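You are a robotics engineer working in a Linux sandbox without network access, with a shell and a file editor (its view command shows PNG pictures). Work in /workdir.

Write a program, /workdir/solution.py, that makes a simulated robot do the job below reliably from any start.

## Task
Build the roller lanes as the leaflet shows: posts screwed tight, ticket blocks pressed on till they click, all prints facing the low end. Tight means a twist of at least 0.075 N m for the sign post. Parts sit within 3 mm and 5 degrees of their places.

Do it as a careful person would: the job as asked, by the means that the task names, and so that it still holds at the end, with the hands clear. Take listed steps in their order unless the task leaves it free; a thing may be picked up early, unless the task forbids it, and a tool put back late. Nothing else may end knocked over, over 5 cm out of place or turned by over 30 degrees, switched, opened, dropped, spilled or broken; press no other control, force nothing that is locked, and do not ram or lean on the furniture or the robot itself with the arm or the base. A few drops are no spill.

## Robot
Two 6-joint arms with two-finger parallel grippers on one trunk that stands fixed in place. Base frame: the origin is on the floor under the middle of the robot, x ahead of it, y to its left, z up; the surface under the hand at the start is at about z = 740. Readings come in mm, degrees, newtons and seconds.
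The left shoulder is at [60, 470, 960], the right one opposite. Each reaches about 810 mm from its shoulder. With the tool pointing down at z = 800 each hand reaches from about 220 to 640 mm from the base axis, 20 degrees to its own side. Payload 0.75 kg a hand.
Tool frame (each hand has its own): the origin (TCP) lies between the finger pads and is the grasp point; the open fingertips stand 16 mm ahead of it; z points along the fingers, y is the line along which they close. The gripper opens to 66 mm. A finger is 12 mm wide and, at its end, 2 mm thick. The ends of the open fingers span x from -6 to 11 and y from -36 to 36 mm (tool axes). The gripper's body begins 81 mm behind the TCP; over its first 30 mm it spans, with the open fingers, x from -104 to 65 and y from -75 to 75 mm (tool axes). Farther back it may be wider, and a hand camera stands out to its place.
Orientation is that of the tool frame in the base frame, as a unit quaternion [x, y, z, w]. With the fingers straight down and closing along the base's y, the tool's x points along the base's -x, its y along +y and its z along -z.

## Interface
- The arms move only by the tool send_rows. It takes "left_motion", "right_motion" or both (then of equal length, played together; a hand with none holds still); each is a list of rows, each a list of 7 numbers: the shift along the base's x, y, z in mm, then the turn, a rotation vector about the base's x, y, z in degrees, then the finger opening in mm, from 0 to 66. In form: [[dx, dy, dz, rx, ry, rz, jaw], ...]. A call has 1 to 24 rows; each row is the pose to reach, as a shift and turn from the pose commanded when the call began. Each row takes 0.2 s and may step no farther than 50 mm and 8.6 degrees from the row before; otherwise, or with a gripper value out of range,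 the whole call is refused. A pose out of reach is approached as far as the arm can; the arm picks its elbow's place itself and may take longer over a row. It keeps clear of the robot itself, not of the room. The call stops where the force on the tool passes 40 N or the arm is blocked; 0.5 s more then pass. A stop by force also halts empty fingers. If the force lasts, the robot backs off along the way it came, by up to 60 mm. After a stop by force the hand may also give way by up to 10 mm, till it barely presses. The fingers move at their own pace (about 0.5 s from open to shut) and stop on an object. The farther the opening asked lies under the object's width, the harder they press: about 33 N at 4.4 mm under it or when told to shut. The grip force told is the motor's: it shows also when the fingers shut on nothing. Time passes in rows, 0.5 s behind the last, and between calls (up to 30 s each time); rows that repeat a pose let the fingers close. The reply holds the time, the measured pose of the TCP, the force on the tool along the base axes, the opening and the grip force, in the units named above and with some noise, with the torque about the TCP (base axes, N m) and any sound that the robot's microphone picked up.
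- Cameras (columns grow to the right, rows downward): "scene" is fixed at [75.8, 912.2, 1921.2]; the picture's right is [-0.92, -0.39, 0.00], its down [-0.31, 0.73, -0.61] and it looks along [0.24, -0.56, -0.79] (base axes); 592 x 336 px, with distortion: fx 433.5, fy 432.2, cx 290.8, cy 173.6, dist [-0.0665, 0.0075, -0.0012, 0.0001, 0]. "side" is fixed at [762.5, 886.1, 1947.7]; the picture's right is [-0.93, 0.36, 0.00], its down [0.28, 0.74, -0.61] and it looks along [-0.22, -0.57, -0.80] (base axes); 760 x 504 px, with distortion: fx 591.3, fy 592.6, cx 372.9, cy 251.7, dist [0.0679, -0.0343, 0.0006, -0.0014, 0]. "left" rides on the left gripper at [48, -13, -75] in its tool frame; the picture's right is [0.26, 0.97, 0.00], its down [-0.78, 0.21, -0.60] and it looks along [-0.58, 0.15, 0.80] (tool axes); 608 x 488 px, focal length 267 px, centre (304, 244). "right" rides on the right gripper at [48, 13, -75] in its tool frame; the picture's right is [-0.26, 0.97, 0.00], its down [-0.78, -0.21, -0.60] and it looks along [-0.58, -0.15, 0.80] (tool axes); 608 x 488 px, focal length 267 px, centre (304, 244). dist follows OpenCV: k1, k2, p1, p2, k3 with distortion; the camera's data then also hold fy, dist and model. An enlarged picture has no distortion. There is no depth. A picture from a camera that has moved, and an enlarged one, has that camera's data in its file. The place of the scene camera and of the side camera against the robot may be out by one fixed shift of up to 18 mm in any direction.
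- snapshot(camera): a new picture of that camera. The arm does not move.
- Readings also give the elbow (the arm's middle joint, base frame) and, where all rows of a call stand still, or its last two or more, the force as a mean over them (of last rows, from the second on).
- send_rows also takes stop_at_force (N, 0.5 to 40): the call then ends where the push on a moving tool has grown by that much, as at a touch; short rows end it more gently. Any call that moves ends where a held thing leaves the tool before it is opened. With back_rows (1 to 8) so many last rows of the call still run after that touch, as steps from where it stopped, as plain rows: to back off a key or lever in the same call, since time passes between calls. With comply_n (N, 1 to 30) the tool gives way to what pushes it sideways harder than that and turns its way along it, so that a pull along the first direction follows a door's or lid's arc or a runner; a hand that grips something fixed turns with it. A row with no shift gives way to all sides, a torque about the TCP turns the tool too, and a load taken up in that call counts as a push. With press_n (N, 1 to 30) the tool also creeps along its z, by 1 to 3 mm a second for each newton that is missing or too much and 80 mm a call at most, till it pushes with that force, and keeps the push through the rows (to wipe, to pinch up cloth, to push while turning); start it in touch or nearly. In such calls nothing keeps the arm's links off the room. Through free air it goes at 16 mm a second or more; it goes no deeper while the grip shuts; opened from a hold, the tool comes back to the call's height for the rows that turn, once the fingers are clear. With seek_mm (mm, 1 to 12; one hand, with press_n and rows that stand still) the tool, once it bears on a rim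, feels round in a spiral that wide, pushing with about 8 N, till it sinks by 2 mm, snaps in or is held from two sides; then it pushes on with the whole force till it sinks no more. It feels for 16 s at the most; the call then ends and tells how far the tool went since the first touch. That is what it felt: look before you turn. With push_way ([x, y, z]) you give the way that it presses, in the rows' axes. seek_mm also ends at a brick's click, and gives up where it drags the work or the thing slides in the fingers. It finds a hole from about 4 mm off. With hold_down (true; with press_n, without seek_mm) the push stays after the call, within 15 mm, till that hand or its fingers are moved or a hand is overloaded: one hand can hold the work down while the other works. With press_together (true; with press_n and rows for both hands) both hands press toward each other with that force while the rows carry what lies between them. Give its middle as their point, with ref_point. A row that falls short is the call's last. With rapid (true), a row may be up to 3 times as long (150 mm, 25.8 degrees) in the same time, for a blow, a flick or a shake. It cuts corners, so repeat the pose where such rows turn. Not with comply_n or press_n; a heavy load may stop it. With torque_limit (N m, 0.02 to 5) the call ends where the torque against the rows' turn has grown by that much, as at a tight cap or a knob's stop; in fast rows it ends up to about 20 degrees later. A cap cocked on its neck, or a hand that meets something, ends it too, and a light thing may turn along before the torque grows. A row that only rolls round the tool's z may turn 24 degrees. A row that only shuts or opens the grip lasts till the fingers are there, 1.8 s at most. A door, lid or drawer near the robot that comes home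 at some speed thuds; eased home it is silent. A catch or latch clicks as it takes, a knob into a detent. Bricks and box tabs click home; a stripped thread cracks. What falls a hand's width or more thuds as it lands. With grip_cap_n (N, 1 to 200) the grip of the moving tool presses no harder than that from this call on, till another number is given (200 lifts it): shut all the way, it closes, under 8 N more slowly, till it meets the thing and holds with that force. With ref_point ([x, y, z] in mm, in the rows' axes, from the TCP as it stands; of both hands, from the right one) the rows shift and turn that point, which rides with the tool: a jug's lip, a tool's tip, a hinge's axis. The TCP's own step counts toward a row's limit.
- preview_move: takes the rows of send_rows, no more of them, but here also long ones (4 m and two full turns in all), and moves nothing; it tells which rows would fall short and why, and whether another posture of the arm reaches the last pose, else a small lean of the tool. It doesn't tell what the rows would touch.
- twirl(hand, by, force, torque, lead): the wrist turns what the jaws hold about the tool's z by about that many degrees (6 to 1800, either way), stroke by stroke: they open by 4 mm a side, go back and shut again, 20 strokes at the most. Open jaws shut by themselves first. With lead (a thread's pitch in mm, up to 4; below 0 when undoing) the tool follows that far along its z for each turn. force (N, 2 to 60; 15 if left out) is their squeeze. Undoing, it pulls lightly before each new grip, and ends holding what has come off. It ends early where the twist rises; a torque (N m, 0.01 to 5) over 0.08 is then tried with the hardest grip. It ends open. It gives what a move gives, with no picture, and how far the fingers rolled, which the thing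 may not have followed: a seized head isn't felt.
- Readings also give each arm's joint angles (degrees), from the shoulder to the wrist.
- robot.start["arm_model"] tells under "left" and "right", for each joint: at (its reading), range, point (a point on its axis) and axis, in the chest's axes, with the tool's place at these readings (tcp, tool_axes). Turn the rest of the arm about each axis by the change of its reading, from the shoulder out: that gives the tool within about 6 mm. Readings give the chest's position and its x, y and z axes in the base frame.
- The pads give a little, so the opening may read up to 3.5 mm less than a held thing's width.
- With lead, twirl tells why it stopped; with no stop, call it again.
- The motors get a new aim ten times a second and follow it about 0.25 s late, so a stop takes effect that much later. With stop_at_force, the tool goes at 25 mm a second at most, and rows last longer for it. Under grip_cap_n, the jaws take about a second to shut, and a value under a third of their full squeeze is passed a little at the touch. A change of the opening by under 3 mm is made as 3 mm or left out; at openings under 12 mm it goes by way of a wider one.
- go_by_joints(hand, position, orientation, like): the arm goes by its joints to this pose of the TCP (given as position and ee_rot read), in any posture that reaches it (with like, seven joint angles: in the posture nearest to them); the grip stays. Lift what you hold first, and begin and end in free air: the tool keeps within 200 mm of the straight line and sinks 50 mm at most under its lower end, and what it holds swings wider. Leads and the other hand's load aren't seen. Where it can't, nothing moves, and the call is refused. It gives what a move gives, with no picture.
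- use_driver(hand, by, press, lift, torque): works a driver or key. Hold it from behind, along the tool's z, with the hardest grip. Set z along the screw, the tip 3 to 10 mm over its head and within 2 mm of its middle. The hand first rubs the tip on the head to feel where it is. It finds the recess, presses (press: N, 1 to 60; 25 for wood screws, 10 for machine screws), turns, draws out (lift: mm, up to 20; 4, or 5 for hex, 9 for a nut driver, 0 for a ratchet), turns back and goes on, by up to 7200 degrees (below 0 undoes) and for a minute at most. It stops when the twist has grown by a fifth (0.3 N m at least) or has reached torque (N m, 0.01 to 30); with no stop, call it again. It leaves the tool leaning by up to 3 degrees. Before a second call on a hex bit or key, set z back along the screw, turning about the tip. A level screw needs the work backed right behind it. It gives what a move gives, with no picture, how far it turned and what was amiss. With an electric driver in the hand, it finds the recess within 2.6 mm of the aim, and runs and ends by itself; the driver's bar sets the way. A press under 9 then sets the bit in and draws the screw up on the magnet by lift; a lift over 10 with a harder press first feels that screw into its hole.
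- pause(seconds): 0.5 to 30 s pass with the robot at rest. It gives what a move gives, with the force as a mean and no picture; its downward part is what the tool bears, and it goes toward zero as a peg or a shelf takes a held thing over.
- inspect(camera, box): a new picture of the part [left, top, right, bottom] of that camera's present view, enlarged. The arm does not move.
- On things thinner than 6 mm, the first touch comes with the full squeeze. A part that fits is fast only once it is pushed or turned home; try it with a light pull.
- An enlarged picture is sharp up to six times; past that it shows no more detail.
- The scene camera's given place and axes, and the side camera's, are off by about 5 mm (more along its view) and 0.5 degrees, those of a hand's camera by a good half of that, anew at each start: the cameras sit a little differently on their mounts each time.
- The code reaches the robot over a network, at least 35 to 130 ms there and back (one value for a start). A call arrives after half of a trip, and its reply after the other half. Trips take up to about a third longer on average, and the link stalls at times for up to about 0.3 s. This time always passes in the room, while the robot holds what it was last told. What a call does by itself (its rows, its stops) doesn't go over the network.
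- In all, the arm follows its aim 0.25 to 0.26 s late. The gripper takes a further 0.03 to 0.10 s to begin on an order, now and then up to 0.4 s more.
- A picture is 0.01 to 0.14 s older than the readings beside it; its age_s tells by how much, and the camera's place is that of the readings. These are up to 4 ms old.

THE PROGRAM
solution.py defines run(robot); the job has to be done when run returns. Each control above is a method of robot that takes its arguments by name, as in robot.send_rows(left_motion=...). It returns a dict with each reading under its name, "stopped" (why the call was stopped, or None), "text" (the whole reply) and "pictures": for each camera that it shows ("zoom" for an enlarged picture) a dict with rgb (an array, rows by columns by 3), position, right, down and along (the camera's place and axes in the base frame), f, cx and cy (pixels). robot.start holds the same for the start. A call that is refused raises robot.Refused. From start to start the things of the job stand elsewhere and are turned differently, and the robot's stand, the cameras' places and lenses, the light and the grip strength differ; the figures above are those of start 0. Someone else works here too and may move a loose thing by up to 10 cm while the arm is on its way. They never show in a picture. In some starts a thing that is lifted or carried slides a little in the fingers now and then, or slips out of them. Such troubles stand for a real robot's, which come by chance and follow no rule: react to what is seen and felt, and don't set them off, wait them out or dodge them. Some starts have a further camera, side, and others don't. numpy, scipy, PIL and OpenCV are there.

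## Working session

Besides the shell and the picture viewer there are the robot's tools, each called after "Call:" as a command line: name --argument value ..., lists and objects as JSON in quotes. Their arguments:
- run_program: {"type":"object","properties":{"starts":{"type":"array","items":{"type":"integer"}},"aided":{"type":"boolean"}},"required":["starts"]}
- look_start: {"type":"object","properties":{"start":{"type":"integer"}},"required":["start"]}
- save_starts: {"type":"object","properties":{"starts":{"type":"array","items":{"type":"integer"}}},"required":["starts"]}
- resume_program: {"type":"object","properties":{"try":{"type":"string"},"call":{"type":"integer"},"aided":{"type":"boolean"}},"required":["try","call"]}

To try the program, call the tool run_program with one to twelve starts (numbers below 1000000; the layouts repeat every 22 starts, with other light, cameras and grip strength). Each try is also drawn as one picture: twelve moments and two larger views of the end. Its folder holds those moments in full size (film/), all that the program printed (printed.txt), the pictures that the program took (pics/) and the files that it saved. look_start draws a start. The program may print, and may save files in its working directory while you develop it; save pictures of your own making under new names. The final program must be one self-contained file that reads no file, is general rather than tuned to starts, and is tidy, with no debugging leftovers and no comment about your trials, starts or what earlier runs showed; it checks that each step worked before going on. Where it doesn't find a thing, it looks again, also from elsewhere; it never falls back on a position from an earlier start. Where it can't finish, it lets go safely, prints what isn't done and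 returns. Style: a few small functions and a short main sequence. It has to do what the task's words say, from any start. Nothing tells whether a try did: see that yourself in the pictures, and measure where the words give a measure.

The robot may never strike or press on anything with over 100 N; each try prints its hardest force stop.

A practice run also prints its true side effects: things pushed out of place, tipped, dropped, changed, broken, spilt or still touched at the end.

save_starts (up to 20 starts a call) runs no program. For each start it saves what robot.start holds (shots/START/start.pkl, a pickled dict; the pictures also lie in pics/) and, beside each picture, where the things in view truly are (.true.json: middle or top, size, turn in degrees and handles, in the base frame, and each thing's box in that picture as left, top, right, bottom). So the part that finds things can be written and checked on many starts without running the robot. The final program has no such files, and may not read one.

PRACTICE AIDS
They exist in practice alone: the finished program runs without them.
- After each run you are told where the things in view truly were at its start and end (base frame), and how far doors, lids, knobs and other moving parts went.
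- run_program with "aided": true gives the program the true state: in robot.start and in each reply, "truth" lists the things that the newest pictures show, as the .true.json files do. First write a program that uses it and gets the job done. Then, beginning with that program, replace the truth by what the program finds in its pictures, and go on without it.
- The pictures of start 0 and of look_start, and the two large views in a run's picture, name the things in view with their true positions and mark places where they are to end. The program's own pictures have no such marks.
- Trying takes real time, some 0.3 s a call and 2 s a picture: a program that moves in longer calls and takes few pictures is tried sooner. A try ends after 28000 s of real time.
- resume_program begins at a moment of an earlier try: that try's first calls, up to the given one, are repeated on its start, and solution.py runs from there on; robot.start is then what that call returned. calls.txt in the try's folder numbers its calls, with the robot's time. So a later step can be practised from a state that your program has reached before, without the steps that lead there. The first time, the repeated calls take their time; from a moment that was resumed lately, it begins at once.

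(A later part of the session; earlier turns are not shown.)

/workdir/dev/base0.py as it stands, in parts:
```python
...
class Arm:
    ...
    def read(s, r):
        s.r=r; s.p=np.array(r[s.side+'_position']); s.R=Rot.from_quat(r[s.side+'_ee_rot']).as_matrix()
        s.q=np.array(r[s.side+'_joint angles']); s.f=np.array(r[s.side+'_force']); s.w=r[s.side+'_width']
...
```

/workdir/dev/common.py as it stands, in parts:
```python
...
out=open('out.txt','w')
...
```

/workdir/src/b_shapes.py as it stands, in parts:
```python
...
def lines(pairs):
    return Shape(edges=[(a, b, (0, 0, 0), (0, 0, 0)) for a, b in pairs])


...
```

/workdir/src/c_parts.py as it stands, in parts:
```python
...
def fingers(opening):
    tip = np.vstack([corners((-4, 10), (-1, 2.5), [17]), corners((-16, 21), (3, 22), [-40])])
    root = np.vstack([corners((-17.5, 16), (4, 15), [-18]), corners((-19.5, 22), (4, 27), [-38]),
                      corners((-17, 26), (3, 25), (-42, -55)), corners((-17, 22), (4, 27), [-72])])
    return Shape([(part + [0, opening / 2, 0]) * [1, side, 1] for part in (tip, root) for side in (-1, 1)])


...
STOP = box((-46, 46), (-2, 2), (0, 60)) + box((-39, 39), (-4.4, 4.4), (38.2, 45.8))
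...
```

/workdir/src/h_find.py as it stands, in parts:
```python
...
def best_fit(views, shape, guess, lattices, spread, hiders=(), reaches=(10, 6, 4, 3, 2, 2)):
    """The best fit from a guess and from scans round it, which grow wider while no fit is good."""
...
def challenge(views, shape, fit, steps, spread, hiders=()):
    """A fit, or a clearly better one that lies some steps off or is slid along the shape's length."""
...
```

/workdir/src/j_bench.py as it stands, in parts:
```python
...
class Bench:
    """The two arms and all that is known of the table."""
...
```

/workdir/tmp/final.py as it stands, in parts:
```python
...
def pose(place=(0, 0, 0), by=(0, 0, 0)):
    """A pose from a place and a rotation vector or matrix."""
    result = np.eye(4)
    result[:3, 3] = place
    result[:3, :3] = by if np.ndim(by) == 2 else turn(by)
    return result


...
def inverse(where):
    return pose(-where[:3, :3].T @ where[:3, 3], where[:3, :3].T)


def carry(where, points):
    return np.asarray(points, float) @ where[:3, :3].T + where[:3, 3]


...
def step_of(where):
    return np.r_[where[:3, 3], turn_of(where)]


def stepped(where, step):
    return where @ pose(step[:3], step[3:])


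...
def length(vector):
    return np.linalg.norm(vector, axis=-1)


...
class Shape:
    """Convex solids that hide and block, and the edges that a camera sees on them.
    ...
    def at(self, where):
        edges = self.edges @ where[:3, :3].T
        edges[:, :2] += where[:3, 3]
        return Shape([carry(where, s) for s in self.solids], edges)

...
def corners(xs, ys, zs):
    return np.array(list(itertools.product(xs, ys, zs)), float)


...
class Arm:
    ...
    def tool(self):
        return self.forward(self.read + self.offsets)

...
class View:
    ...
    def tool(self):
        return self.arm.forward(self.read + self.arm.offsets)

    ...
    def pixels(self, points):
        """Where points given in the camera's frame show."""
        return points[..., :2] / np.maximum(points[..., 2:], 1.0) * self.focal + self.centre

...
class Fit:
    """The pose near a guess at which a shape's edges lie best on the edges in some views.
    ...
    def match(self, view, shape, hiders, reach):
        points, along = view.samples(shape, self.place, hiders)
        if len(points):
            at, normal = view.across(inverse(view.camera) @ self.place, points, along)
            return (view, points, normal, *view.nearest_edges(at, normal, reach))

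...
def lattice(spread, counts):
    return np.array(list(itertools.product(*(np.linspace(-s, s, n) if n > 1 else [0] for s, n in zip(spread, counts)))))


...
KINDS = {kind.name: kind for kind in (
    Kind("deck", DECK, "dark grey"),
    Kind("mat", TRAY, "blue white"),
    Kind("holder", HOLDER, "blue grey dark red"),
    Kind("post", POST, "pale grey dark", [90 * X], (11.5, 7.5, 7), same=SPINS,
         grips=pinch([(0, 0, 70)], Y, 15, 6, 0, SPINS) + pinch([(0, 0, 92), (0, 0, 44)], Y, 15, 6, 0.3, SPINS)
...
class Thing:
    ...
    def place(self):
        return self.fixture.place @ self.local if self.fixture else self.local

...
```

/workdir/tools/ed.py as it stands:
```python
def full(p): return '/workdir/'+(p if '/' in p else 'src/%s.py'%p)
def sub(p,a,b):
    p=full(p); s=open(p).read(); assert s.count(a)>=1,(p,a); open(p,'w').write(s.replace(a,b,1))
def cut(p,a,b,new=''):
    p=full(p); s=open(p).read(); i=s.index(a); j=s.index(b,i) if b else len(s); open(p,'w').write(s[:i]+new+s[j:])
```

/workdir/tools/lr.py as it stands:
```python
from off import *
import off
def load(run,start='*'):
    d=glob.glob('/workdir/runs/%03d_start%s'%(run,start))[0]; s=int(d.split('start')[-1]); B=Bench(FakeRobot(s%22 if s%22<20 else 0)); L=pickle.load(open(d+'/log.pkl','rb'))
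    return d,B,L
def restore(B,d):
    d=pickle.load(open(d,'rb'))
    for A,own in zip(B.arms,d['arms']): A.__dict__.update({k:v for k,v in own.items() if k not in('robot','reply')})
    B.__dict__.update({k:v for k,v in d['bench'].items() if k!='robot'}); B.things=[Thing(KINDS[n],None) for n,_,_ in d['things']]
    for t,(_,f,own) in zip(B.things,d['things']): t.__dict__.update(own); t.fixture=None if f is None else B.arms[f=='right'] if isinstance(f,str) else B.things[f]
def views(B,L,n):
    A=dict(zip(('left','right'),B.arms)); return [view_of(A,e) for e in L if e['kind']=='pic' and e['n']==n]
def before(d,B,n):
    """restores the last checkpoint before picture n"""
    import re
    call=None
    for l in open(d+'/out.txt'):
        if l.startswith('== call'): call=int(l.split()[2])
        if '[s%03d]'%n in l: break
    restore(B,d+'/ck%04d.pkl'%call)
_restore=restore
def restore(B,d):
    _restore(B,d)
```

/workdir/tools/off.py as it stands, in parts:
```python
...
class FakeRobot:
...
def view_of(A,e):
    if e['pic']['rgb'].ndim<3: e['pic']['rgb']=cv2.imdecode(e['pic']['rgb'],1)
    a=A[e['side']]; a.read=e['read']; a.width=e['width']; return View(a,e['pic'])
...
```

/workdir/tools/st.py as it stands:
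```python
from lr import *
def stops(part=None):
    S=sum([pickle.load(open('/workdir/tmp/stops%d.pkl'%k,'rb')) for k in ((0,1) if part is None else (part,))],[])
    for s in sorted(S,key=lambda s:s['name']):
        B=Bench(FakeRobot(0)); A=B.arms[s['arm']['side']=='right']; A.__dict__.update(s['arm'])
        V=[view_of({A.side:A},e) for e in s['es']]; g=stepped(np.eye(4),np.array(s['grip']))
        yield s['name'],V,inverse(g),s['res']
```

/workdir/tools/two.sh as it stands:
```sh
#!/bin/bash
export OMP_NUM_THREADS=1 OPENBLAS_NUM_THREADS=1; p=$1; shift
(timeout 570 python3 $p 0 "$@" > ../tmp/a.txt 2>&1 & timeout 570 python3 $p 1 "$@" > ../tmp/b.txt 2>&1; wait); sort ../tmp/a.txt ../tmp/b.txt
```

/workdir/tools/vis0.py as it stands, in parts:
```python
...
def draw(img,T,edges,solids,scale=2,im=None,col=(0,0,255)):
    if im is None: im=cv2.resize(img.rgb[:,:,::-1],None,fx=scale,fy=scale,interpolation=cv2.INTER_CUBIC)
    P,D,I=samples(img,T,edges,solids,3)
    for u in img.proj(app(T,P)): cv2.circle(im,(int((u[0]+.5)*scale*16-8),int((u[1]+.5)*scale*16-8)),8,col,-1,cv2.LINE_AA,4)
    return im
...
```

```bash
cd /workdir/tools; cat > t114.py <<'E'
# collect first held views of all kinds
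from lr import *
import re,os
def nums(s): return [float(x) for x in re.findall(r'-?\d+\.?\d*(?:e-?\d+)?',s)]
os.makedirs('/workdir/tmp/held',exist_ok=True)
for d in sorted(glob.glob('/workdir/runs/04*_start*'))[int(sys.argv[1])::2]:
    run,st=re.findall(r'(\d+)_start(\d+)',d)[0]; out=[]
    if not os.path.exists(d+'/log.pkl'): continue
    T=open(d+'/out.txt').read().split('\n'); want=[]; grip=None
    for i,l in enumerate(T):
        if l.startswith(('plan ','hand over')): nxt=nums(l)[-6:]
        if l.startswith(('  lifted','  has it')): grip=nxt
        if l.startswith('TROUBLE'): grip=None
        if l.startswith('  held ') and grip is not None:
            want.append((int(nums(T[i+1])[0]),grip,nums(l),re.match(r'  held ([a-z ]+) ',l).group(1))); grip=None
    if not want: continue
    _,B,L=load(int(run),st)
    for n,grip,res,kind in want:
        try: before(d,B,n)
        except Exception as e: continue
        es=[e for e in L if e['kind']=='pic' and e['n']==n]
        A=B.arms[es[0]['side']=='right']
        out.append(dict(name='%s_%s_%d'%(run,st,n),kind=kind,es=es,grip=grip,res=res,arm={k:v for k,v in A.__dict__.items() if k not in('robot','reply')}))
    pickle.dump(out,open('/workdir/tmp/held/%s_%s.pkl'%(run,st),'wb')); print(run,st,len(out))
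E
./two.sh t114.py | awk '{s+=$3} END{print s}'
cat >> st.py <<'E'
def helds(part,of=2):
    B=Bench(FakeRobot(0))
    for f in sorted(glob.glob('/workdir/tmp/held/*.pkl'))[part::of]:
        for s in pickle.load(open(f,'rb')):
            A=B.arms[s['arm']['side']=='right']; A.__dict__.update(s['arm'])
            V=[view_of({A.side:A},e) for e in s['es'][-2:]]; g=stepped(np.eye(4),np.array(s['grip']))
            yield s['name'],KINDS[s['kind']],V,inverse(g),s['res']
E
cat > t115.py <<'E'
from st import *
for name,V,local,res in stops(int(sys.argv[1])):
    shape=STOP.at(local); tool=V[0].tool; t=time.time()
    f=best_fit(V,shape,tool,[lattice((3,1.2,3,0,2,0),(7,5,5,1,3,1))],(3,.6,3,.8,4,.8),(),(4,3,2,2)); s=step_of(inverse(tool)@f.place)
    if abs(s[2]-res[4])>2.5 or abs(f.share-res[0])>.05: print(name,'was %.2f %d'%tuple(res[:2]),np.array(res[2:]),'near %.2f %d'%(f.share,f.count),s,'%.1fs'%(time.time()-t))
E
./two.sh t115.py
```

```text
922
037_57_102 was 0.83 207 [-0.22  0.43 -1.76  0.47  0.07  0.05  0.03  0.07  0.38  0.06  0.14  0.07] near 0.77 192 [-0.85  0.26 -0.8   0.44  1.54  0.3 ] 0.1s
037_58_110 was 0.80 241 [-0.41  0.31 -2.61 -0.46 -0.98 -0.21  0.22  0.09  0.45  0.06  0.68  0.14] near 0.87 257 [ 0.18  0.2  -2.2  -0.52  0.51  0.06] 0.1s
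037_60_123 was 0.70 288 [ 2.24 -0.7  -6.28  0.13 10.44  0.67  0.09  0.02  0.22  0.09  0.3   0.04] near 0.87 389 [-0.18 -1.18  0.4  -0.95  0.47  0.06] 0.1s
037_60_160 was 0.63 331 [ 8.02 -0.54 -5.    2.08 -1.34  0.37  0.66  0.02  0.23  0.07  0.85  0.07] near 0.84 414 [ 3.24 -1.37 -2.2  -1.57 -0.21 -0.14] 0.1s
037_62_115 was 0.77 191 [-1.87  0.96 -1.79  1.24  2.1  -0.1   0.15  0.13  0.44  0.05  0.5   0.16] near 0.66 171 [-0.05  1.84  0.09  0.55  1.8  -1.  ] 0.1s
037_63_106 was 0.74 196 [-1.25 -0.02  5.28 -0.52  1.93  0.21  0.09  0.07  0.45  0.07  0.31  0.1 ] near 0.79 209 [-0.76  0.23 -0.37  0.49 -0.02 -0.01] 0.1s
037_84_111 was 0.51 125 [2.9  0.46 6.91 0.47 9.37 0.32 0.29 0.2  0.72 0.07 0.98 0.29] near 0.52 121 [ 1.11  1.57  1.62  0.53  4.91 -0.65] 0.1s
038_62_2 was 0.80 180 [-2.65  0.83 -2.46  1.67  3.52  0.3   0.16  0.15  0.55  0.05  0.6   0.17] near 0.53 137 [ 3.4   1.71  2.43  0.55  5.56 -0.51] 0.1s
039_115_117 was 0.73 233 [-0.94  0.07  2.93  0.52  2.7   0.56  0.17  0.08  0.53  0.06  0.54  0.09] near 0.88 288 [ 1.07  0.62  0.87 -0.23 -0.02 -0.08] 0.1s
039_68_112 was 0.79 203 [ 0.31  0.18 -1.32  0.66  0.09  0.05  0.04  0.08  0.43  0.07  0.1   0.08] near 0.73 191 [-0.71  0.27 -2.28  0.66 -1.86 -0.17] 0.1s
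040_71_127 was 0.74 192 [-0.63  0.81 -0.57  1.68 -0.69 -1.08] near 0.78 182 [-3.29  0.46 -3.44  0.71  4.12 -0.07] 0.1s
040_73_134 was 0.84 221 [ 0.69  0.39 -1.29  0.55  0.08  0.23] near 0.78 202 [ 0.03  0.33 -1.42  0.53  0.51  0.31] 0.1s
040_73_140 was 0.78 230 [-0.12  0.38 -2.31  1.09  2.38  0.73] near 0.73 210 [-0.23  0.54 -1.98  0.64  0.69  0.37] 0.1s
040_74_119 was 0.90 229 [ 0.48 -0.84 -2.19 -0.8   0.05  0.03] near 0.84 216 [ 1.2  -0.93 -2.51 -0.81  0.79  0.14] 0.1s
040_74_125 was 0.79 203 [ 0.54 -0.8  -3.53 -1.14  1.47  0.31] near 0.76 196 [-2.08 -2.13  7.81 -1.55 -2.53 -0.16] 0.1s
041_72_94 was 0.91 243 [ 0.53  0.66 -1.02  1.05 -0.    0.04] near 0.80 216 [ 0.15  0.68 -1.92  1.04 -0.04  0.06] 0.1s
041_74_112 was 0.89 216 [ 0.54 -0.5  -1.71 -0.42  0.33  0.24] near 0.80 197 [ 1.46 -0.59 -2.08 -0.43  1.65  0.38] 0.1s
041_82_125 was 0.69 227 [ 4.   -0.37 -9.1  -0.33  1.33  0.26] near 0.66 235 [-0.4  -2.13  3.27 -1.38  2.54  0.26] 0.1s
042_85_112 was 0.83 212 [-0.01  0.12 -1.98 -0.03 -0.04  0.1 ] near 0.77 196 [-0.15  0.14 -2.23 -0.04 -0.5   0.04] 0.1s
042_85_117 was 0.78 198 [ 0.5   0.12 -2.28 -0.6   0.12  0.09] near 0.68 177 [-1.53 -1.49  8.17 -0.8   0.73  0.27] 0.1s
042_88_121 was 0.76 216 [ 0.09  0.28 -1.28  1.62 -0.6  -0.05] near 0.71 202 [ 0.22  0.24 -1.81  1.6   0.01  0.08] 0.1s
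042_92_104 was 0.75 258 [ 1.07  0.75 -2.14  0.93 -0.14  0.72] near 0.82 242 [-0.72  0.74 -1.74  0.33  0.61  0.58] 0.1s
043_90_103 was 0.72 175 [ 1.18  1.42 -8.88  1.61  5.32  0.11] near 0.65 162 [-1.83 -0.13  0.63  0.74  0.5  -0.33] 0.1s
043_90_111 was 0.73 180 [-0.15 -0.14 -1.06  0.68  0.41  0.06] near 0.67 166 [-0.33 -0.28 -0.45  0.64  1.37  0.17] 0.1s
043_96_126 was 0.79 201 [ 0.27  0.88 -8.48  0.06  0.89  0.52] near 0.85 238 [ 1.28 -0.61 -1.86 -1.08  0.9   0.51] 0.1s
044_101_104 was 0.85 222 [ 0.29  0.37  1.75  0.25  0.55 -0.05] near 0.79 204 [-0.23  0.31  2.09  0.22  0.6  -0.05] 0.1s
044_102_100 was 0.79 245 [-1.    0.78 -0.68  1.34 -5.35 -0.59] near 0.73 242 [-0.33  0.59  0.84  1.38 -2.13 -0.14] 0.1s
044_102_92 was 0.78 292 [ 0.46  1.3  -4.18  0.75 -1.91 -0.37] near 0.86 285 [-0.17  1.34 -3.73  0.7  -2.35 -0.42] 0.1s
044_104_107 was 0.69 171 [  0.04   1.18 -10.87   2.62   1.5    0.43] near 0.57 150 [-0.62 -1.28  2.48 -0.24 -2.2  -0.12] 0.1s
044_104_118 was 0.88 245 [-0.45 -0.07 -5.96  0.64  0.99  0.62] near 0.90 263 [ 0.35 -1.17  0.52 -0.13  0.16  0.34] 0.1s
044_128_110 was 0.84 249 [-0.67  0.97 -0.89  1.36  1.27  0.69] near 0.74 226 [ 0.28  1.19 -2.45  0.55  0.62  0.33] 0.1s
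044_137_128 was 0.87 194 [-0.38  0.5  -0.33  0.09 -1.92  0.16] near 0.81 184 [-0.33  0.42 -0.71  0.04 -1.67  0.14] 0.1s
```

```bash
cd /workdir/tools; cat > t116.py <<'E'
from st import *
def fit_new(views, shape, tool, hiders=()):
    spread = 3, 0.6, 3, 0.8, 4, 0.8
    fits = [best_fit(views, shape, tool, [lattice((10, 0, 8, 0, 14, 0), (17, 1, 9, 1, 23, 1))], spread, hiders)]
    fits += [Fit(views, shape, tool @ pose(shift), spread, (5, 3, 2, 2), hiders) for shift in corners([0], (-0.8, 0, 0.8), (-2, 0))]
    fit = max(fits, key=lambda fit: fit.count * fit.share / max(length((fit.place - tool)[:3, 3]) + 22, 25))
    return fits[0],fit,challenge(views, shape, fit, lattice((18, 0, 16, 0, 42, 0), (25, 1, 23, 1, 43, 1)), spread, hiders) if fit is not fits[0] else fit
if sys.argv[2]=='stops': it=((n,KINDS['stop'],V,l,r) for n,V,l,r in stops(int(sys.argv[1])))
else: it=helds(int(sys.argv[1]))
N=0
for name,kind,V,local,res in it:
    shape=kind.shape.at(local); tool=V[0].tool; t=time.time(); N+=1
    a,b,c=fit_new(V,shape,tool); sa,sb,sc=(step_of(inverse(tool)@f.place) for f in (a,b,c))
    if abs(sa-sc).max()>2 or abs(sb-sc).max()>2 or kind.name=='stop' and abs(sc[2]+1.7)>3: print(name,kind.name,'was %.2f %d'%(a.share,a.count),sa.round(1),'new %.2f %d'%(b.share,b.count),sb.round(1),*(['CH %.2f %d'%(c.share,c.count),sc.round(1)] if c is not b else []),flush=True)
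print(N)
E
./two.sh t116.py stops
```

```text
037_60_123 stop was 0.84 368 [ 2.8 -0.9 -1.2 -1.5  1.1  0.2] new 0.84 376 [-0.2 -1.2  0.3 -1.1  0.4  0.1]
037_60_160 stop was 0.62 322 [ 7.2 -0.2 -8.2  1.7 -6.7 -0.4] new 0.64 282 [ 0.7 -0.6 -6.4  2.2 -0.3  0.5]
037_63_106 stop was 0.90 230 [-0.7  0.5 -4.9 -0.6  0.  -0.1] new 0.90 230 [-0.7  0.5 -4.9 -0.6  0.  -0.1]
037_63_114 stop was 0.69 207 [-1.   0.7  3.2  0.2  0.7 -0.2] new 0.68 209 [-0.4  0.8  2.7  0.3  0.9 -0.2]
037_84_111 stop was 0.50 123 [2.2 0.6 6.4 0.5 8.7 0.1] new 0.49 116 [ 1.   0.8  2.1  1.2  4.3 -0. ] CH 0.72 168 [-0.3  1.1 -0.6  2.1  0.1 -0.9]
038_62_2 stop was 0.50 128 [ 3.   1.5  3.2 -0.   8.5  0.1] new 0.50 127 [1.7 0.8 0.3 1.4 4.3 0.3] CH 0.75 187 [ 0.   1.3 -2.8  2.2 -0.1 -0.7]
039_115_112 stop was 0.72 196 [ 3.4  0.6  1.7  0.6 -2.6 -0.3] new 0.72 196 [ 3.4  0.6  1.7  0.6 -2.6 -0.3]
039_70_105 stop was 0.79 242 [ 0.2  1.  -2.4 -0.  -1.2  0.4] new 0.80 239 [-0.5  0.3 -0.3  1.1  1.1  1.2]
041_77_112 stop was 0.65 188 [-0.4  0.7 -7.4  0.8  0.8  0.2] new 0.67 199 [-0.  -0.  -2.8  1.   1.   0.4]
041_80_107 stop was 0.74 230 [ 0.1  0.1  2.7  1.1 -0.1 -0.2] new 0.74 230 [ 0.1  0.1  2.7  1.1 -0.1 -0.2]
041_82_125 stop was 0.64 214 [ 1.3 -0.6 -8.7 -0.4  3.5  0.7] new 0.64 214 [ 1.3 -0.6 -8.7 -0.4  3.5  0.7]
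042_85_117 stop was 0.77 186 [-1.8 -1.4  7.3 -0.9 -5.2 -0.6] new 0.77 186 [-1.8 -1.4  7.3 -0.9 -5.2 -0.6]
042_88_121 stop was 0.72 198 [-0.5 -0.2  1.5  1.4  5.   0.7] new 0.73 205 [-0.9  0.2 -1.6  1.6  0.5  0.1]
042_92_96 stop was 0.76 193 [-0.3  0.7  5.8  0.3  0.7 -0.1] new 0.76 193 [-0.3  0.7  5.8  0.3  0.7 -0.1]
043_90_103 stop was 0.77 182 [  0.5   1.7 -11.2   1.6   0.8  -0.3] new 0.72 179 [ 0.4 -0.  -0.1  0.8 -0.5 -0.5]
043_95_116 stop was 0.85 255 [-1.4  0.6 -2.9  0.4  1.1  0.3] new 0.82 264 [ 1.2  0.6 -2.4  0.4  1.3  0.3]
043_96_126 stop was 0.66 199 [ 1.7 -0.5 11.6  0.2 -1.3  0.1] new 0.73 189 [ 0.8  0.2 -7.1  1.5  1.7  0.7]
044_101_104 stop was 0.80 208 [-0.2  0.3  2.1  0.2  0.6 -0. ] new 0.80 208 [-0.2  0.3  2.1  0.2  0.6 -0. ]
044_104_107 stop was 0.71 176 [ -0.6   1.2 -10.9   2.6   1.5   0.5] new 0.79 207 [-0.4 -1.2 -2.7 -0.5  0.2  0.2]
044_104_118 stop was 0.84 232 [-0.6 -0.1 -6.   0.6  0.9  0.6] new 0.91 265 [-0.  -1.2  0.6 -0.1  0.6  0.4]
044_105_106 stop was 0.86 267 [-0.   0.2  1.4 -0.2  1.2 -0.5] new 0.86 267 [-0.1  0.2  1.5 -0.2  1.4 -0.5]
45
50
```

```bash
cd /workdir/tools; cat > t117.py <<'E'
from st import *
ims=[]
for name,V,local,res in stops():
    if name not in sys.argv[1:]: continue
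    shape=STOP.at(local); tool=V[0].tool
    fs=[Fit(V,shape,tool@pose((0,y,z)),(3,.6,3,.8,4,.8),(5,3,2,2)) for y in(-1,0,1) for z in (-2,0)]
    f=max(fs,key=lambda f:f.share); print(name,f.share,step_of(inverse(tool)@f.place),V[0].size)
    a=draw(V[0],[(shape,f.place)],1.5*608/V[0].size[0],col=(0,255,0),gamma=.75); b=draw(V[1],[(shape,f.place)],1.5,col=(0,255,0),gamma=.75)
    ims.append(np.hstack([a[:730,150:750],b[:730,150:750]]))
cv2.imwrite('/workdir/tmp/m.jpg',np.vstack(ims))
E
python3 t117.py 043_96_126 039_67_100
```

```text
039_67_100 0.9442508710801394 [ 0.13  0.52 -3.09  0.01 -0.31  0.18] [608 488]
043_96_126 0.6470588235294118 [ 0.33 -1.12 -1.01  0.52 -0.03  0.31] [608 488]
```

View /workdir/tmp/m.jpg

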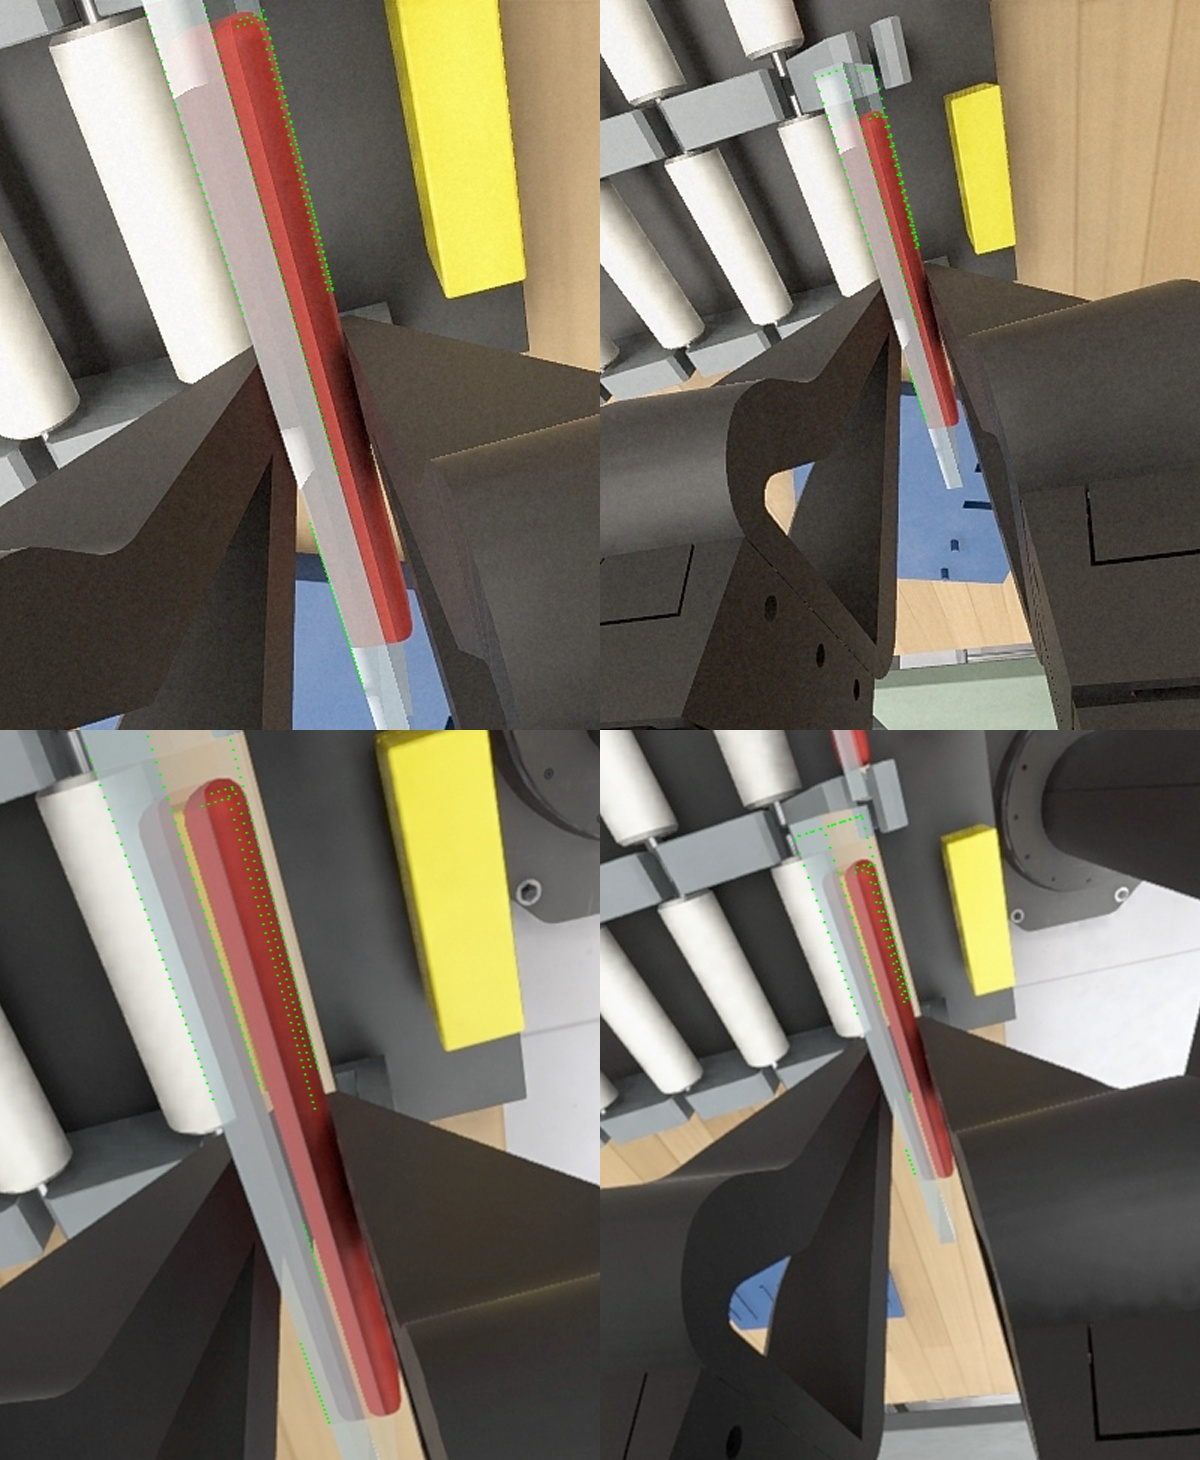

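```bash
cd /workdir/tools; cat > t118.py <<'E'
from st import *
ims=[]
for name,V,local,res in stops():
    if name not in sys.argv[1:]: continue
    v=V[1]; im=draw(v,[],2.5,gamma=.55); print(name,v.width,v.arm.side)
    for k,solid in enumerate(fingers(v.width).solids):
        h=cv2.convexHull(((v.pixels(carry(inverse(v.arm.lens),solid))+.5)*2.5).astype(np.int32)); cv2.polylines(im,[h],True,[(0,255,0),(0,255,255)][k//2],1)
    ims.append(im[350:1150,500:1000])
cv2.imwrite('/workdir/tmp/m.jpg',np.hstack(ims))
E
python3 t118.py 043_96_126 039_67_100 044_104_107
```

```text
039_67_100 7.8 right
043_96_126 7.9 right
044_104_107 7.7 right
```

View /workdir/tmp/m.jpg

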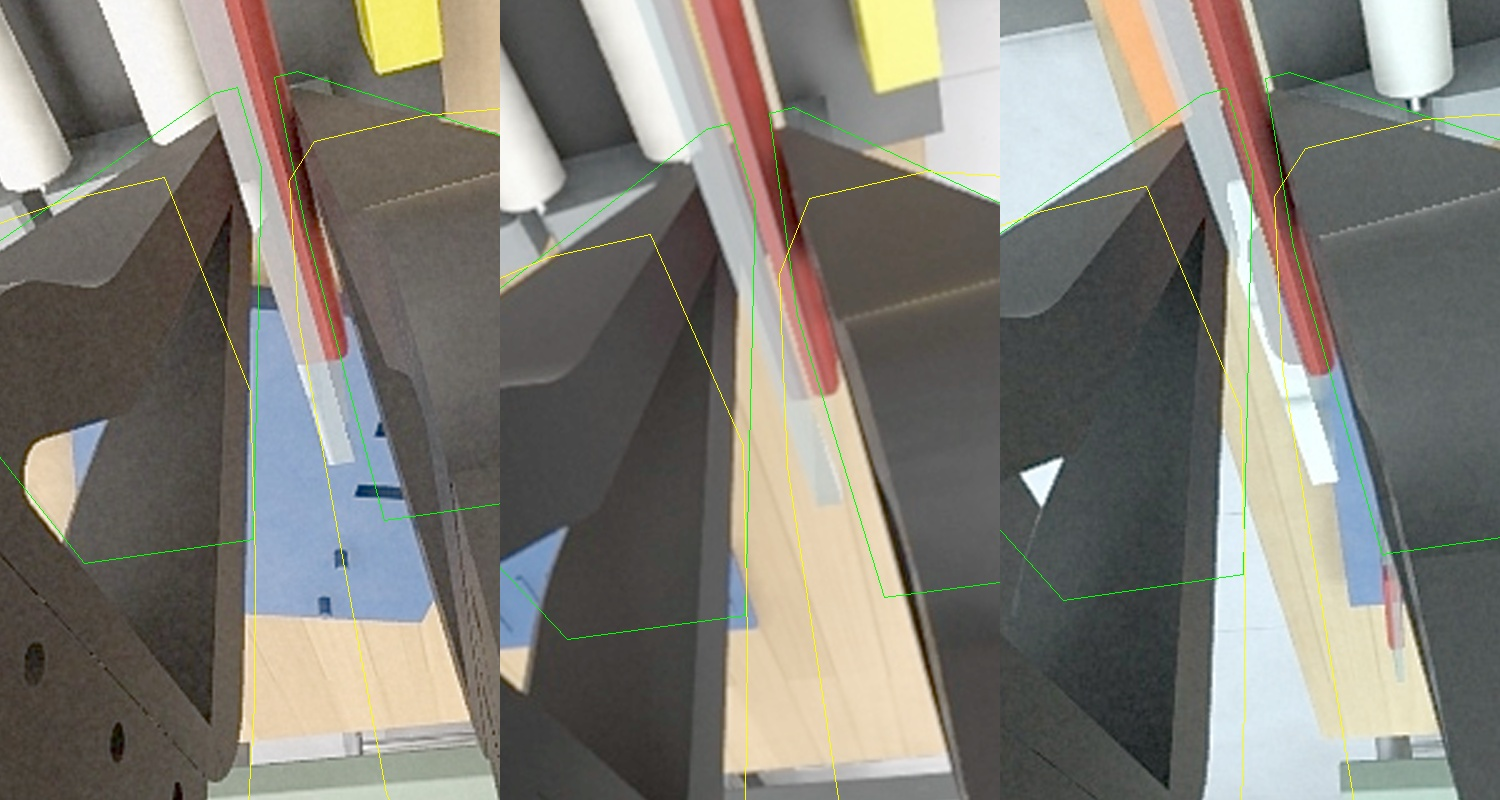

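```bash
cd /workdir/tools; cat > t119.py <<'E'
from st import *
def fing(opening):
    tip = np.vstack([corners((-4, 10), (-1, 2.5), [17]), corners((-16, 21), (5, 22), [-40])])
    root = np.vstack([corners((-17.5, 16), (4, 15), [-18]), corners((-19.5, 22), (6, 27), [-38]),
                      corners((-17, 26), (7.5, 25), (-42, -55)), corners((-17, 22), (9.5, 27), [-72])])
    return Shape([(part + [0, opening / 2, 0]) * [1, side, 1] for part in (tip, root) for side in (-1, 1)])
ims=[]; seen=set()
for name,kind,V,local,res in helds(0,3):
    v=V[-1]; key=(v.arm.side,round(v.width/4))
    if key in seen or v.width>18: continue
    seen.add(key); im=draw(v,[],1.6,gamma=.55); print(name,v.width,v.arm.side)
    for k,solid in enumerate(fing(v.width).solids):
        h=cv2.convexHull(((v.pixels(carry(inverse(v.arm.lens),solid))+.5)*1.6).astype(np.int32)); cv2.polylines(im,[h],True,[(0,255,0),(0,255,255)][k//2],1)
    ims.append(im[230:780,260:720])
    if len(ims)==6: break
cv2.imwrite('/workdir/tmp/m.jpg',np.vstack([np.hstack(ims[:3]),np.hstack((ims[3:]+[ims[0]*0]*3)[:3])]))
E
python3 t119.py
```

```text
040_69_2 3.0 right
040_69_15 13.5 right
040_69_31 15.2 right
040_69_119 7.8 right
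040_76_24 13.7 left
040_76_51 15.3 left
```

View /workdir/tmp/m.jpg

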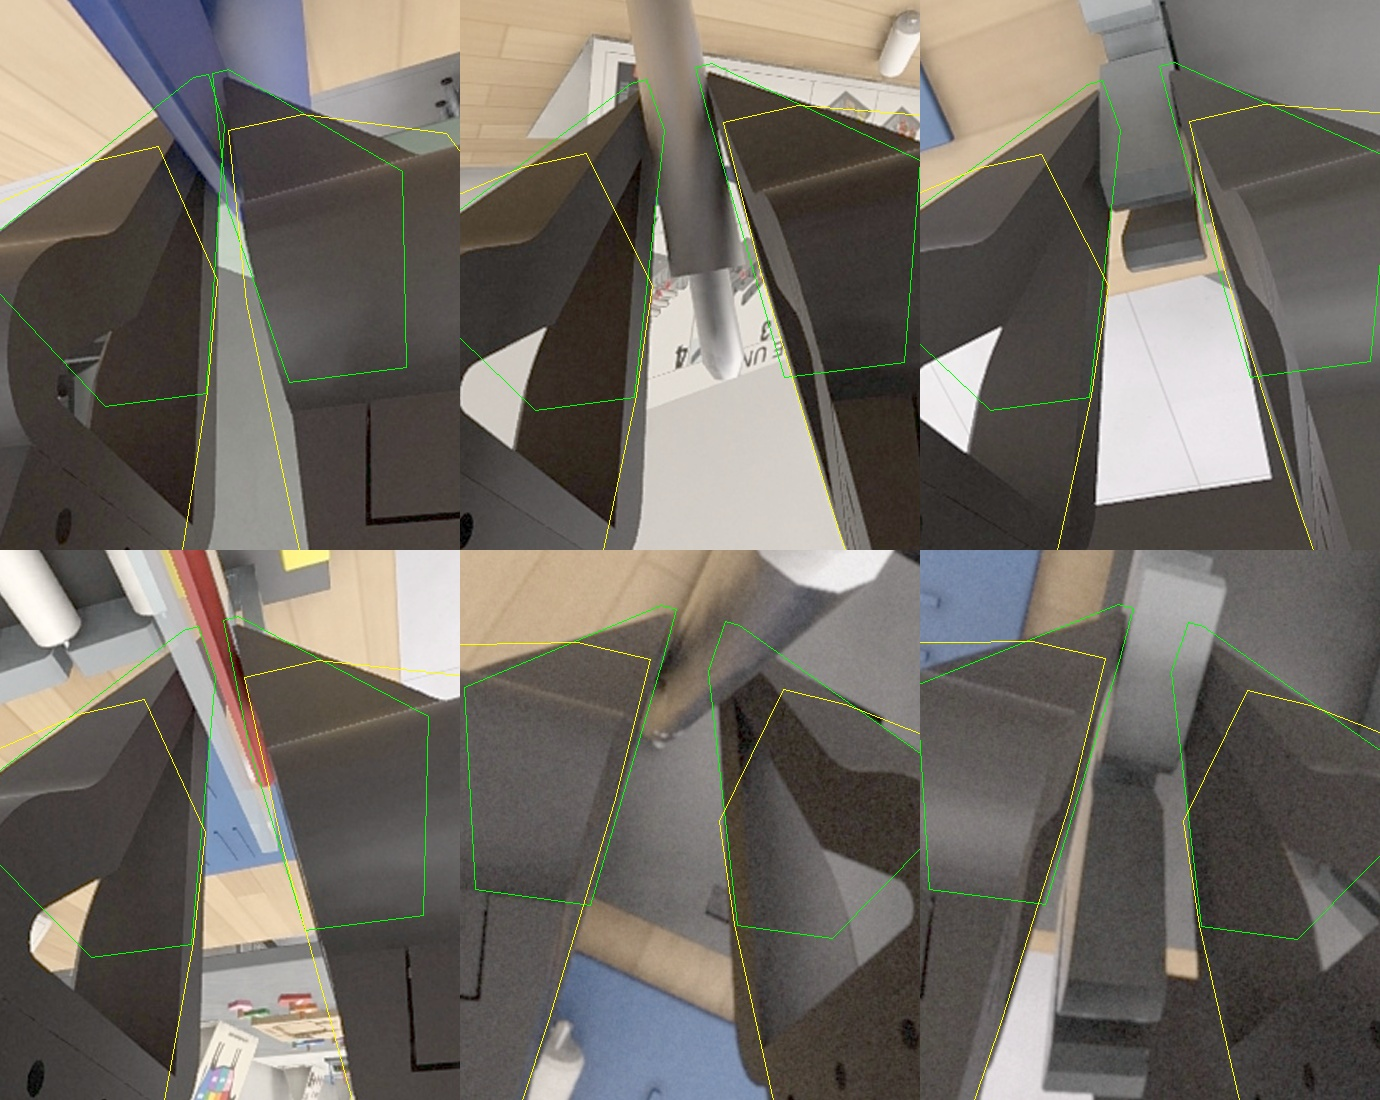

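```bash
cd /workdir; cat src/b_shapes.py; cd tools; python3 - <<'E'
from ed import *
sub('c_parts','''corners((-16, 21), (3, 22), [-40])])
    root = np.vstack([corners((-17.5, 16), (4, 15), [-18]), corners((-19.5, 22), (4, 27), [-38]),
                      corners((-17, 26), (3, 25), (-42, -55)), corners((-17, 22), (4, 27), [-72])])''','''corners((-16, 21), (5, 22), [-40])])
    root = np.vstack([corners((-17.5, 16), (4, 15), [-18]), corners((-19.5, 22), (5.5, 27), [-38]),
                      corners((-17, 26), (6, 25), [-42]), corners((-17, 26), (7.5, 25), [-55]),
                      corners((-17, 22), (9.5, 27), [-72])])''')
E
cat > t120.py <<'E'
from st import *
spread = 3, 0.6, 3, 0.8, 4, 0.8
def fit_new(views, shape, tool, hiders=()):
    fits = [best_fit(views, shape, tool, [lattice((10, 0, 8, 0, 14, 0), (17, 1, 9, 1, 23, 1))], spread, hiders)]
    fits += [Fit(views, shape, tool @ pose(shift), spread, (5, 3, 2, 2), hiders) for shift in corners([0], (-0.8, 0, 0.8), (-2, 0))]
    return fits[0],max(fits, key=lambda fit: fit.count * fit.share / max(length((fit.place - tool)[:3, 3]) + 22, 25))
ENDS=lines([((x,-2,60),(x,2,60)) for x in (-46,46)]*3+[((x,y,44),(x,2*y,44)) for x in (-39.01,39.01) for y in (-2.05,2.05)]*3)
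R=[]
for name,V,local,res in stops(int(sys.argv[1])):
    tool=V[0].tool; r=[]
    for S in (STOP,STOP+ENDS):
        for f in fit_new(V,S.at(local),tool): r.append(np.r_[step_of(inverse(local)@inverse(tool)@f.place@local@pose((0,0,42)))-[0,0,42,0,0,0],f.share])
    R.append((name,np.array(r)))
pickle.dump(R,open('/workdir/tmp/r%s.pkl'%sys.argv[1],'wb'))
E
cat > t121.py <<'E'
import pickle,numpy as np
np.set_printoptions(precision=2, suppress=True, linewidth=200)
R=sorted(sum([pickle.load(open('/workdir/tmp/r%d.pkl'%k,'rb')) for k in (0,1)],[]),key=lambda r:r[0]); A=np.array([r for _,r in R])
m=np.median(A,0); print(m); print(1.48*np.median(abs(A-m),0))
for n,r in R:
    if abs(r-m)[:,[0,2]].max()>3: print(n,' | '.join('%.1f %.1f p%.1f %.2f'%tuple(x[[0,2,4,6]]) for x in r))
E
./two.sh t120.py; python3 t121.py
```

```text
# ---------------------------------------------------------------- shapes

class Shape:
    """Convex solids that hide and block, and the edges that a camera sees on them.

    An edge is two ends and two face normals; with normals it shows only as an outline.
    """

    def __init__(self, solids=(), edges=()):
        self.solids, self.edges = [np.array(s, float) for s in solids], np.reshape(edges, (-1, 4, 3))

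    def __add__(self, other):
        return Shape(self.solids + other.solids, np.vstack([self.edges, other.edges]))

    def at(self, where):
        edges = self.edges @ where[:3, :3].T
        edges[:, :2] += where[:3, 3]
        return Shape([carry(where, s) for s in self.solids], edges)

    @cached_property
    def planes(self):
        faces = [np.unique(ConvexHull(s).equations.round(3), axis=0) for s in self.solids]
        planes = np.tile([0, 0, 0, -1e3], (len(faces), max(map(len, faces)), 1))
        for row, face in zip(planes, faces):
            row[:len(face)] = face
        return planes

    @cached_property
    def cloud(self):
        """Points along the ridges of the solids."""
        points = []
        for solid in self.solids:
            hull = ConvexHull(solid)
            for face, others in enumerate(hull.neighbors):
                for other in others[others > face]:
                    if hull.equations[face, :3] @ hull.equations[other, :3] < 0.999:
                        a, b = solid[np.intersect1d(hull.simplices[face], hull.simplices[other])]
                        points += list(np.linspace(a, b, int(length(b - a) / 7) + 2))
        return np.unique(np.round(points, 2), axis=0)

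    def hides(self, eye, points):
        height = (self.planes[..., :3] @ eye + self.planes[..., 3])[..., None]
        slope = self.planes[..., :3] @ (points - eye).T
        share = -height / np.where(abs(slope) < 1e-9, 1e-9, slope)
        enter = np.where(slope <= -1e-9, share, 0).max(1).clip(0)
        leave = np.where(slope > -1e-9, share, 1).min(1).clip(None, 1)
        return ((leave - enter) * length(points - eye) > 0.7).any(0)

    def distance(self, points):
        return (self.planes[..., :3] @ points.T + self.planes[..., 3:]).max(1).min(0)


def lines(pairs):
    return Shape(edges=[(a, b, (0, 0, 0), (0, 0, 0)) for a, b in pairs])


def loop(points):
    return lines(zip(points, np.roll(points, -1, axis=0)))


def corners(xs, ys, zs):
    return np.array(list(itertools.product(xs, ys, zs)), float)


def rectangle(xs, ys, z):
    return loop(corners(xs, ys, [z])[[0, 1, 3, 2]])


def box(xs, ys, zs):
    points = corners(xs, ys, zs)
    return (Shape([points]) + rectangle(xs, ys, zs[0]) + rectangle(xs, ys, zs[1])
            + lines(zip(points[::2], points[1::2])))


def ring(radius, z, sides=24, first=0.0):
    turns = 2 * np.pi * (np.arange(sides) + first) / sides
    return np.c_[radius * np.cos(turns), radius * np.sin(turns), np.full(sides, z)]


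def round_part(*profile):
    """A convex body of revolution about z, from pairs of radius and height."""
    shape = Shape([np.vstack([ring(r, z, 12) for r, z in profile])])
    for (r0, z0), (r1, z1) in zip(profile, profile[1:]):
        normals = [ring(z1 - z0, r0 - r1, first=half) for half in (-0.5, 0.5)]
        shape += Shape(edges=np.stack([ring(r0, z0), ring(r1, z1), *normals], 1))
    return sum((loop(ring(r, z)) for r, z in profile), shape)


def comb(half, top, floor):
    """A plate across x that stands on a floor, from the (y, z) points of its upper outline."""
    outline = [(top[0][0], floor), *top, (top[-1][0], floor)]
    sides = [np.insert(outline, 0, x, axis=1) for x in (-half, half)]
    strips = [[(x, y, z) for x in (-half, half) for y, high in pair for z in (floor, high)]
              for pair in zip(top, top[1:]) if pair[1][0] > pair[0][0]]
    return Shape(strips) + loop(sides[0]) + loop(sides[1]) + lines(zip(*sides))
[[ 0.3  -0.11  1.73  0.38 -0.16 -0.1   0.83]
 [ 0.13 -0.11  1.65  0.26 -0.14 -0.08  0.84]
 [ 0.17 -0.06  1.41  0.34 -0.35 -0.1   0.82]
 [ 0.15 -0.05  1.36  0.34 -0.29 -0.09  0.83]]
[[1.03 0.52 1.37 0.67 0.6  0.28 0.07]
 [0.72 0.55 1.34 0.77 0.51 0.28 0.07]
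 [0.79 0.48 1.38 0.64 0.67 0.26 0.06]
 [0.74 0.54 1.03 0.79 0.65 0.26 0.07]]
037_60_123 4.7 1.3 p-1.1 0.81 | -0.1 -0.4 p-0.4 0.85 | 2.6 1.1 p0.2 0.80 | -0.1 -0.4 p-0.5 0.86
037_60_160 7.0 8.9 p7.0 0.61 | -0.2 6.4 p0.2 0.66 | 7.1 8.8 p7.0 0.61 | 7.1 8.8 p7.0 0.61
037_63_106 0.5 4.5 p0.8 0.91 | 0.5 4.5 p0.8 0.91 | 0.5 4.4 p0.9 0.89 | 0.5 4.4 p0.9 0.89
037_63_114 0.2 -3.5 p2.7 0.79 | 0.2 -3.5 p2.7 0.79 | 0.3 -3.8 p2.5 0.79 | 0.2 -3.8 p2.6 0.80
037_84_111 -0.5 8.3 p-5.2 0.69 | -0.5 8.3 p-5.2 0.69 | 0.0 8.1 p-3.6 0.67 | 0.0 8.1 p-3.6 0.67
039_115_112 0.3 -3.8 p2.4 0.68 | 0.3 -3.8 p2.4 0.68 | 0.0 -4.4 p2.0 0.66 | 0.0 -4.4 p2.0 0.66
039_115_117 -0.2 -1.4 p0.0 0.79 | 0.4 -1.0 p-1.1 0.89 | 0.8 -2.1 p-1.5 0.77 | 0.4 -1.1 p-1.1 0.89
040_71_127 1.0 1.0 p0.0 0.69 | 1.0 1.0 p0.0 0.71 | 0.1 4.8 p-4.9 0.73 | 1.0 1.0 p0.0 0.67
040_74_125 2.6 12.2 p-0.4 0.68 | -0.8 -8.8 p1.9 0.68 | 1.8 3.0 p-1.6 0.61 | 1.8 3.0 p-1.6 0.61
041_77_112 -0.3 1.9 p-0.2 0.71 | -0.3 1.9 p-0.2 0.71 | -0.3 4.7 p-4.9 0.69 | -0.3 1.8 p0.1 0.71
041_81_106 1.5 9.0 p0.0 0.69 | 0.4 1.7 p-0.5 0.90 | 1.4 1.2 p-0.4 0.90 | 1.4 1.2 p-0.4 0.90
041_82_120 -1.0 -4.9 p10.8 0.43 | 0.5 3.8 p-0.3 0.57 | 3.0 5.2 p-1.1 0.54 | 0.5 2.3 p-0.2 0.57
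041_82_125 1.3 3.8 p-2.4 0.41 | -0.1 -5.8 p1.8 0.46 | 2.8 6.6 p-6.5 0.43 | -0.4 -5.8 p4.0 0.48
042_85_117 0.6 4.5 p-0.0 0.83 | 0.6 4.5 p-0.0 0.83 | 0.6 4.4 p-0.0 0.81 | 0.6 4.4 p-0.0 0.81
042_88_121 0.4 -1.3 p-5.2 0.75 | 0.4 -1.3 p-5.2 0.75 | 0.3 -1.2 p-4.7 0.75 | -0.7 1.9 p0.1 0.75
042_92_96 -0.2 -5.8 p-0.8 0.82 | -0.2 -5.8 p-0.8 0.82 | -0.2 -5.5 p-0.7 0.81 | -0.5 -4.8 p0.3 0.81
043_96_126 0.6 -12.0 p0.8 0.66 | -0.2 1.1 p0.2 0.63 | 1.7 -12.1 p0.6 0.65 | -0.2 0.9 p-0.2 0.58
043_98_143 -1.2 -1.8 p0.7 0.58 | -1.2 -1.8 p0.7 0.58 | -1.6 -1.4 p-1.0 0.73 | -1.6 -1.4 p-1.0 0.73
044_101_104 -0.1 -1.6 p-0.6 0.84 | -0.1 -1.6 p-0.6 0.85 | -0.1 -1.8 p-0.6 0.83 | -0.1 -1.8 p-0.6 0.83
044_104_107 -0.5 11.0 p-1.4 0.55 | -0.4 2.8 p-0.3 0.55 | -0.7 9.5 p-0.2 0.56 | -0.0 2.1 p-1.4 0.54
044_104_118 -0.9 6.2 p-0.2 0.70 | -0.1 -0.1 p0.6 0.82 | -1.6 6.1 p-0.4 0.70 | -0.0 -0.2 p0.4 0.83
044_105_101 0.8 -1.9 p1.7 0.78 | 0.8 -1.9 p1.7 0.78 | 0.9 -1.6 p2.1 0.73 | 0.9 -1.6 p2.1 0.73
044_105_106 0.8 -2.2 p-3.4 0.87 | 0.3 -1.9 p-2.2 0.87 | 0.8 -2.1 p-3.0 0.86 | 0.8 -2.1 p-3.0 0.86
```

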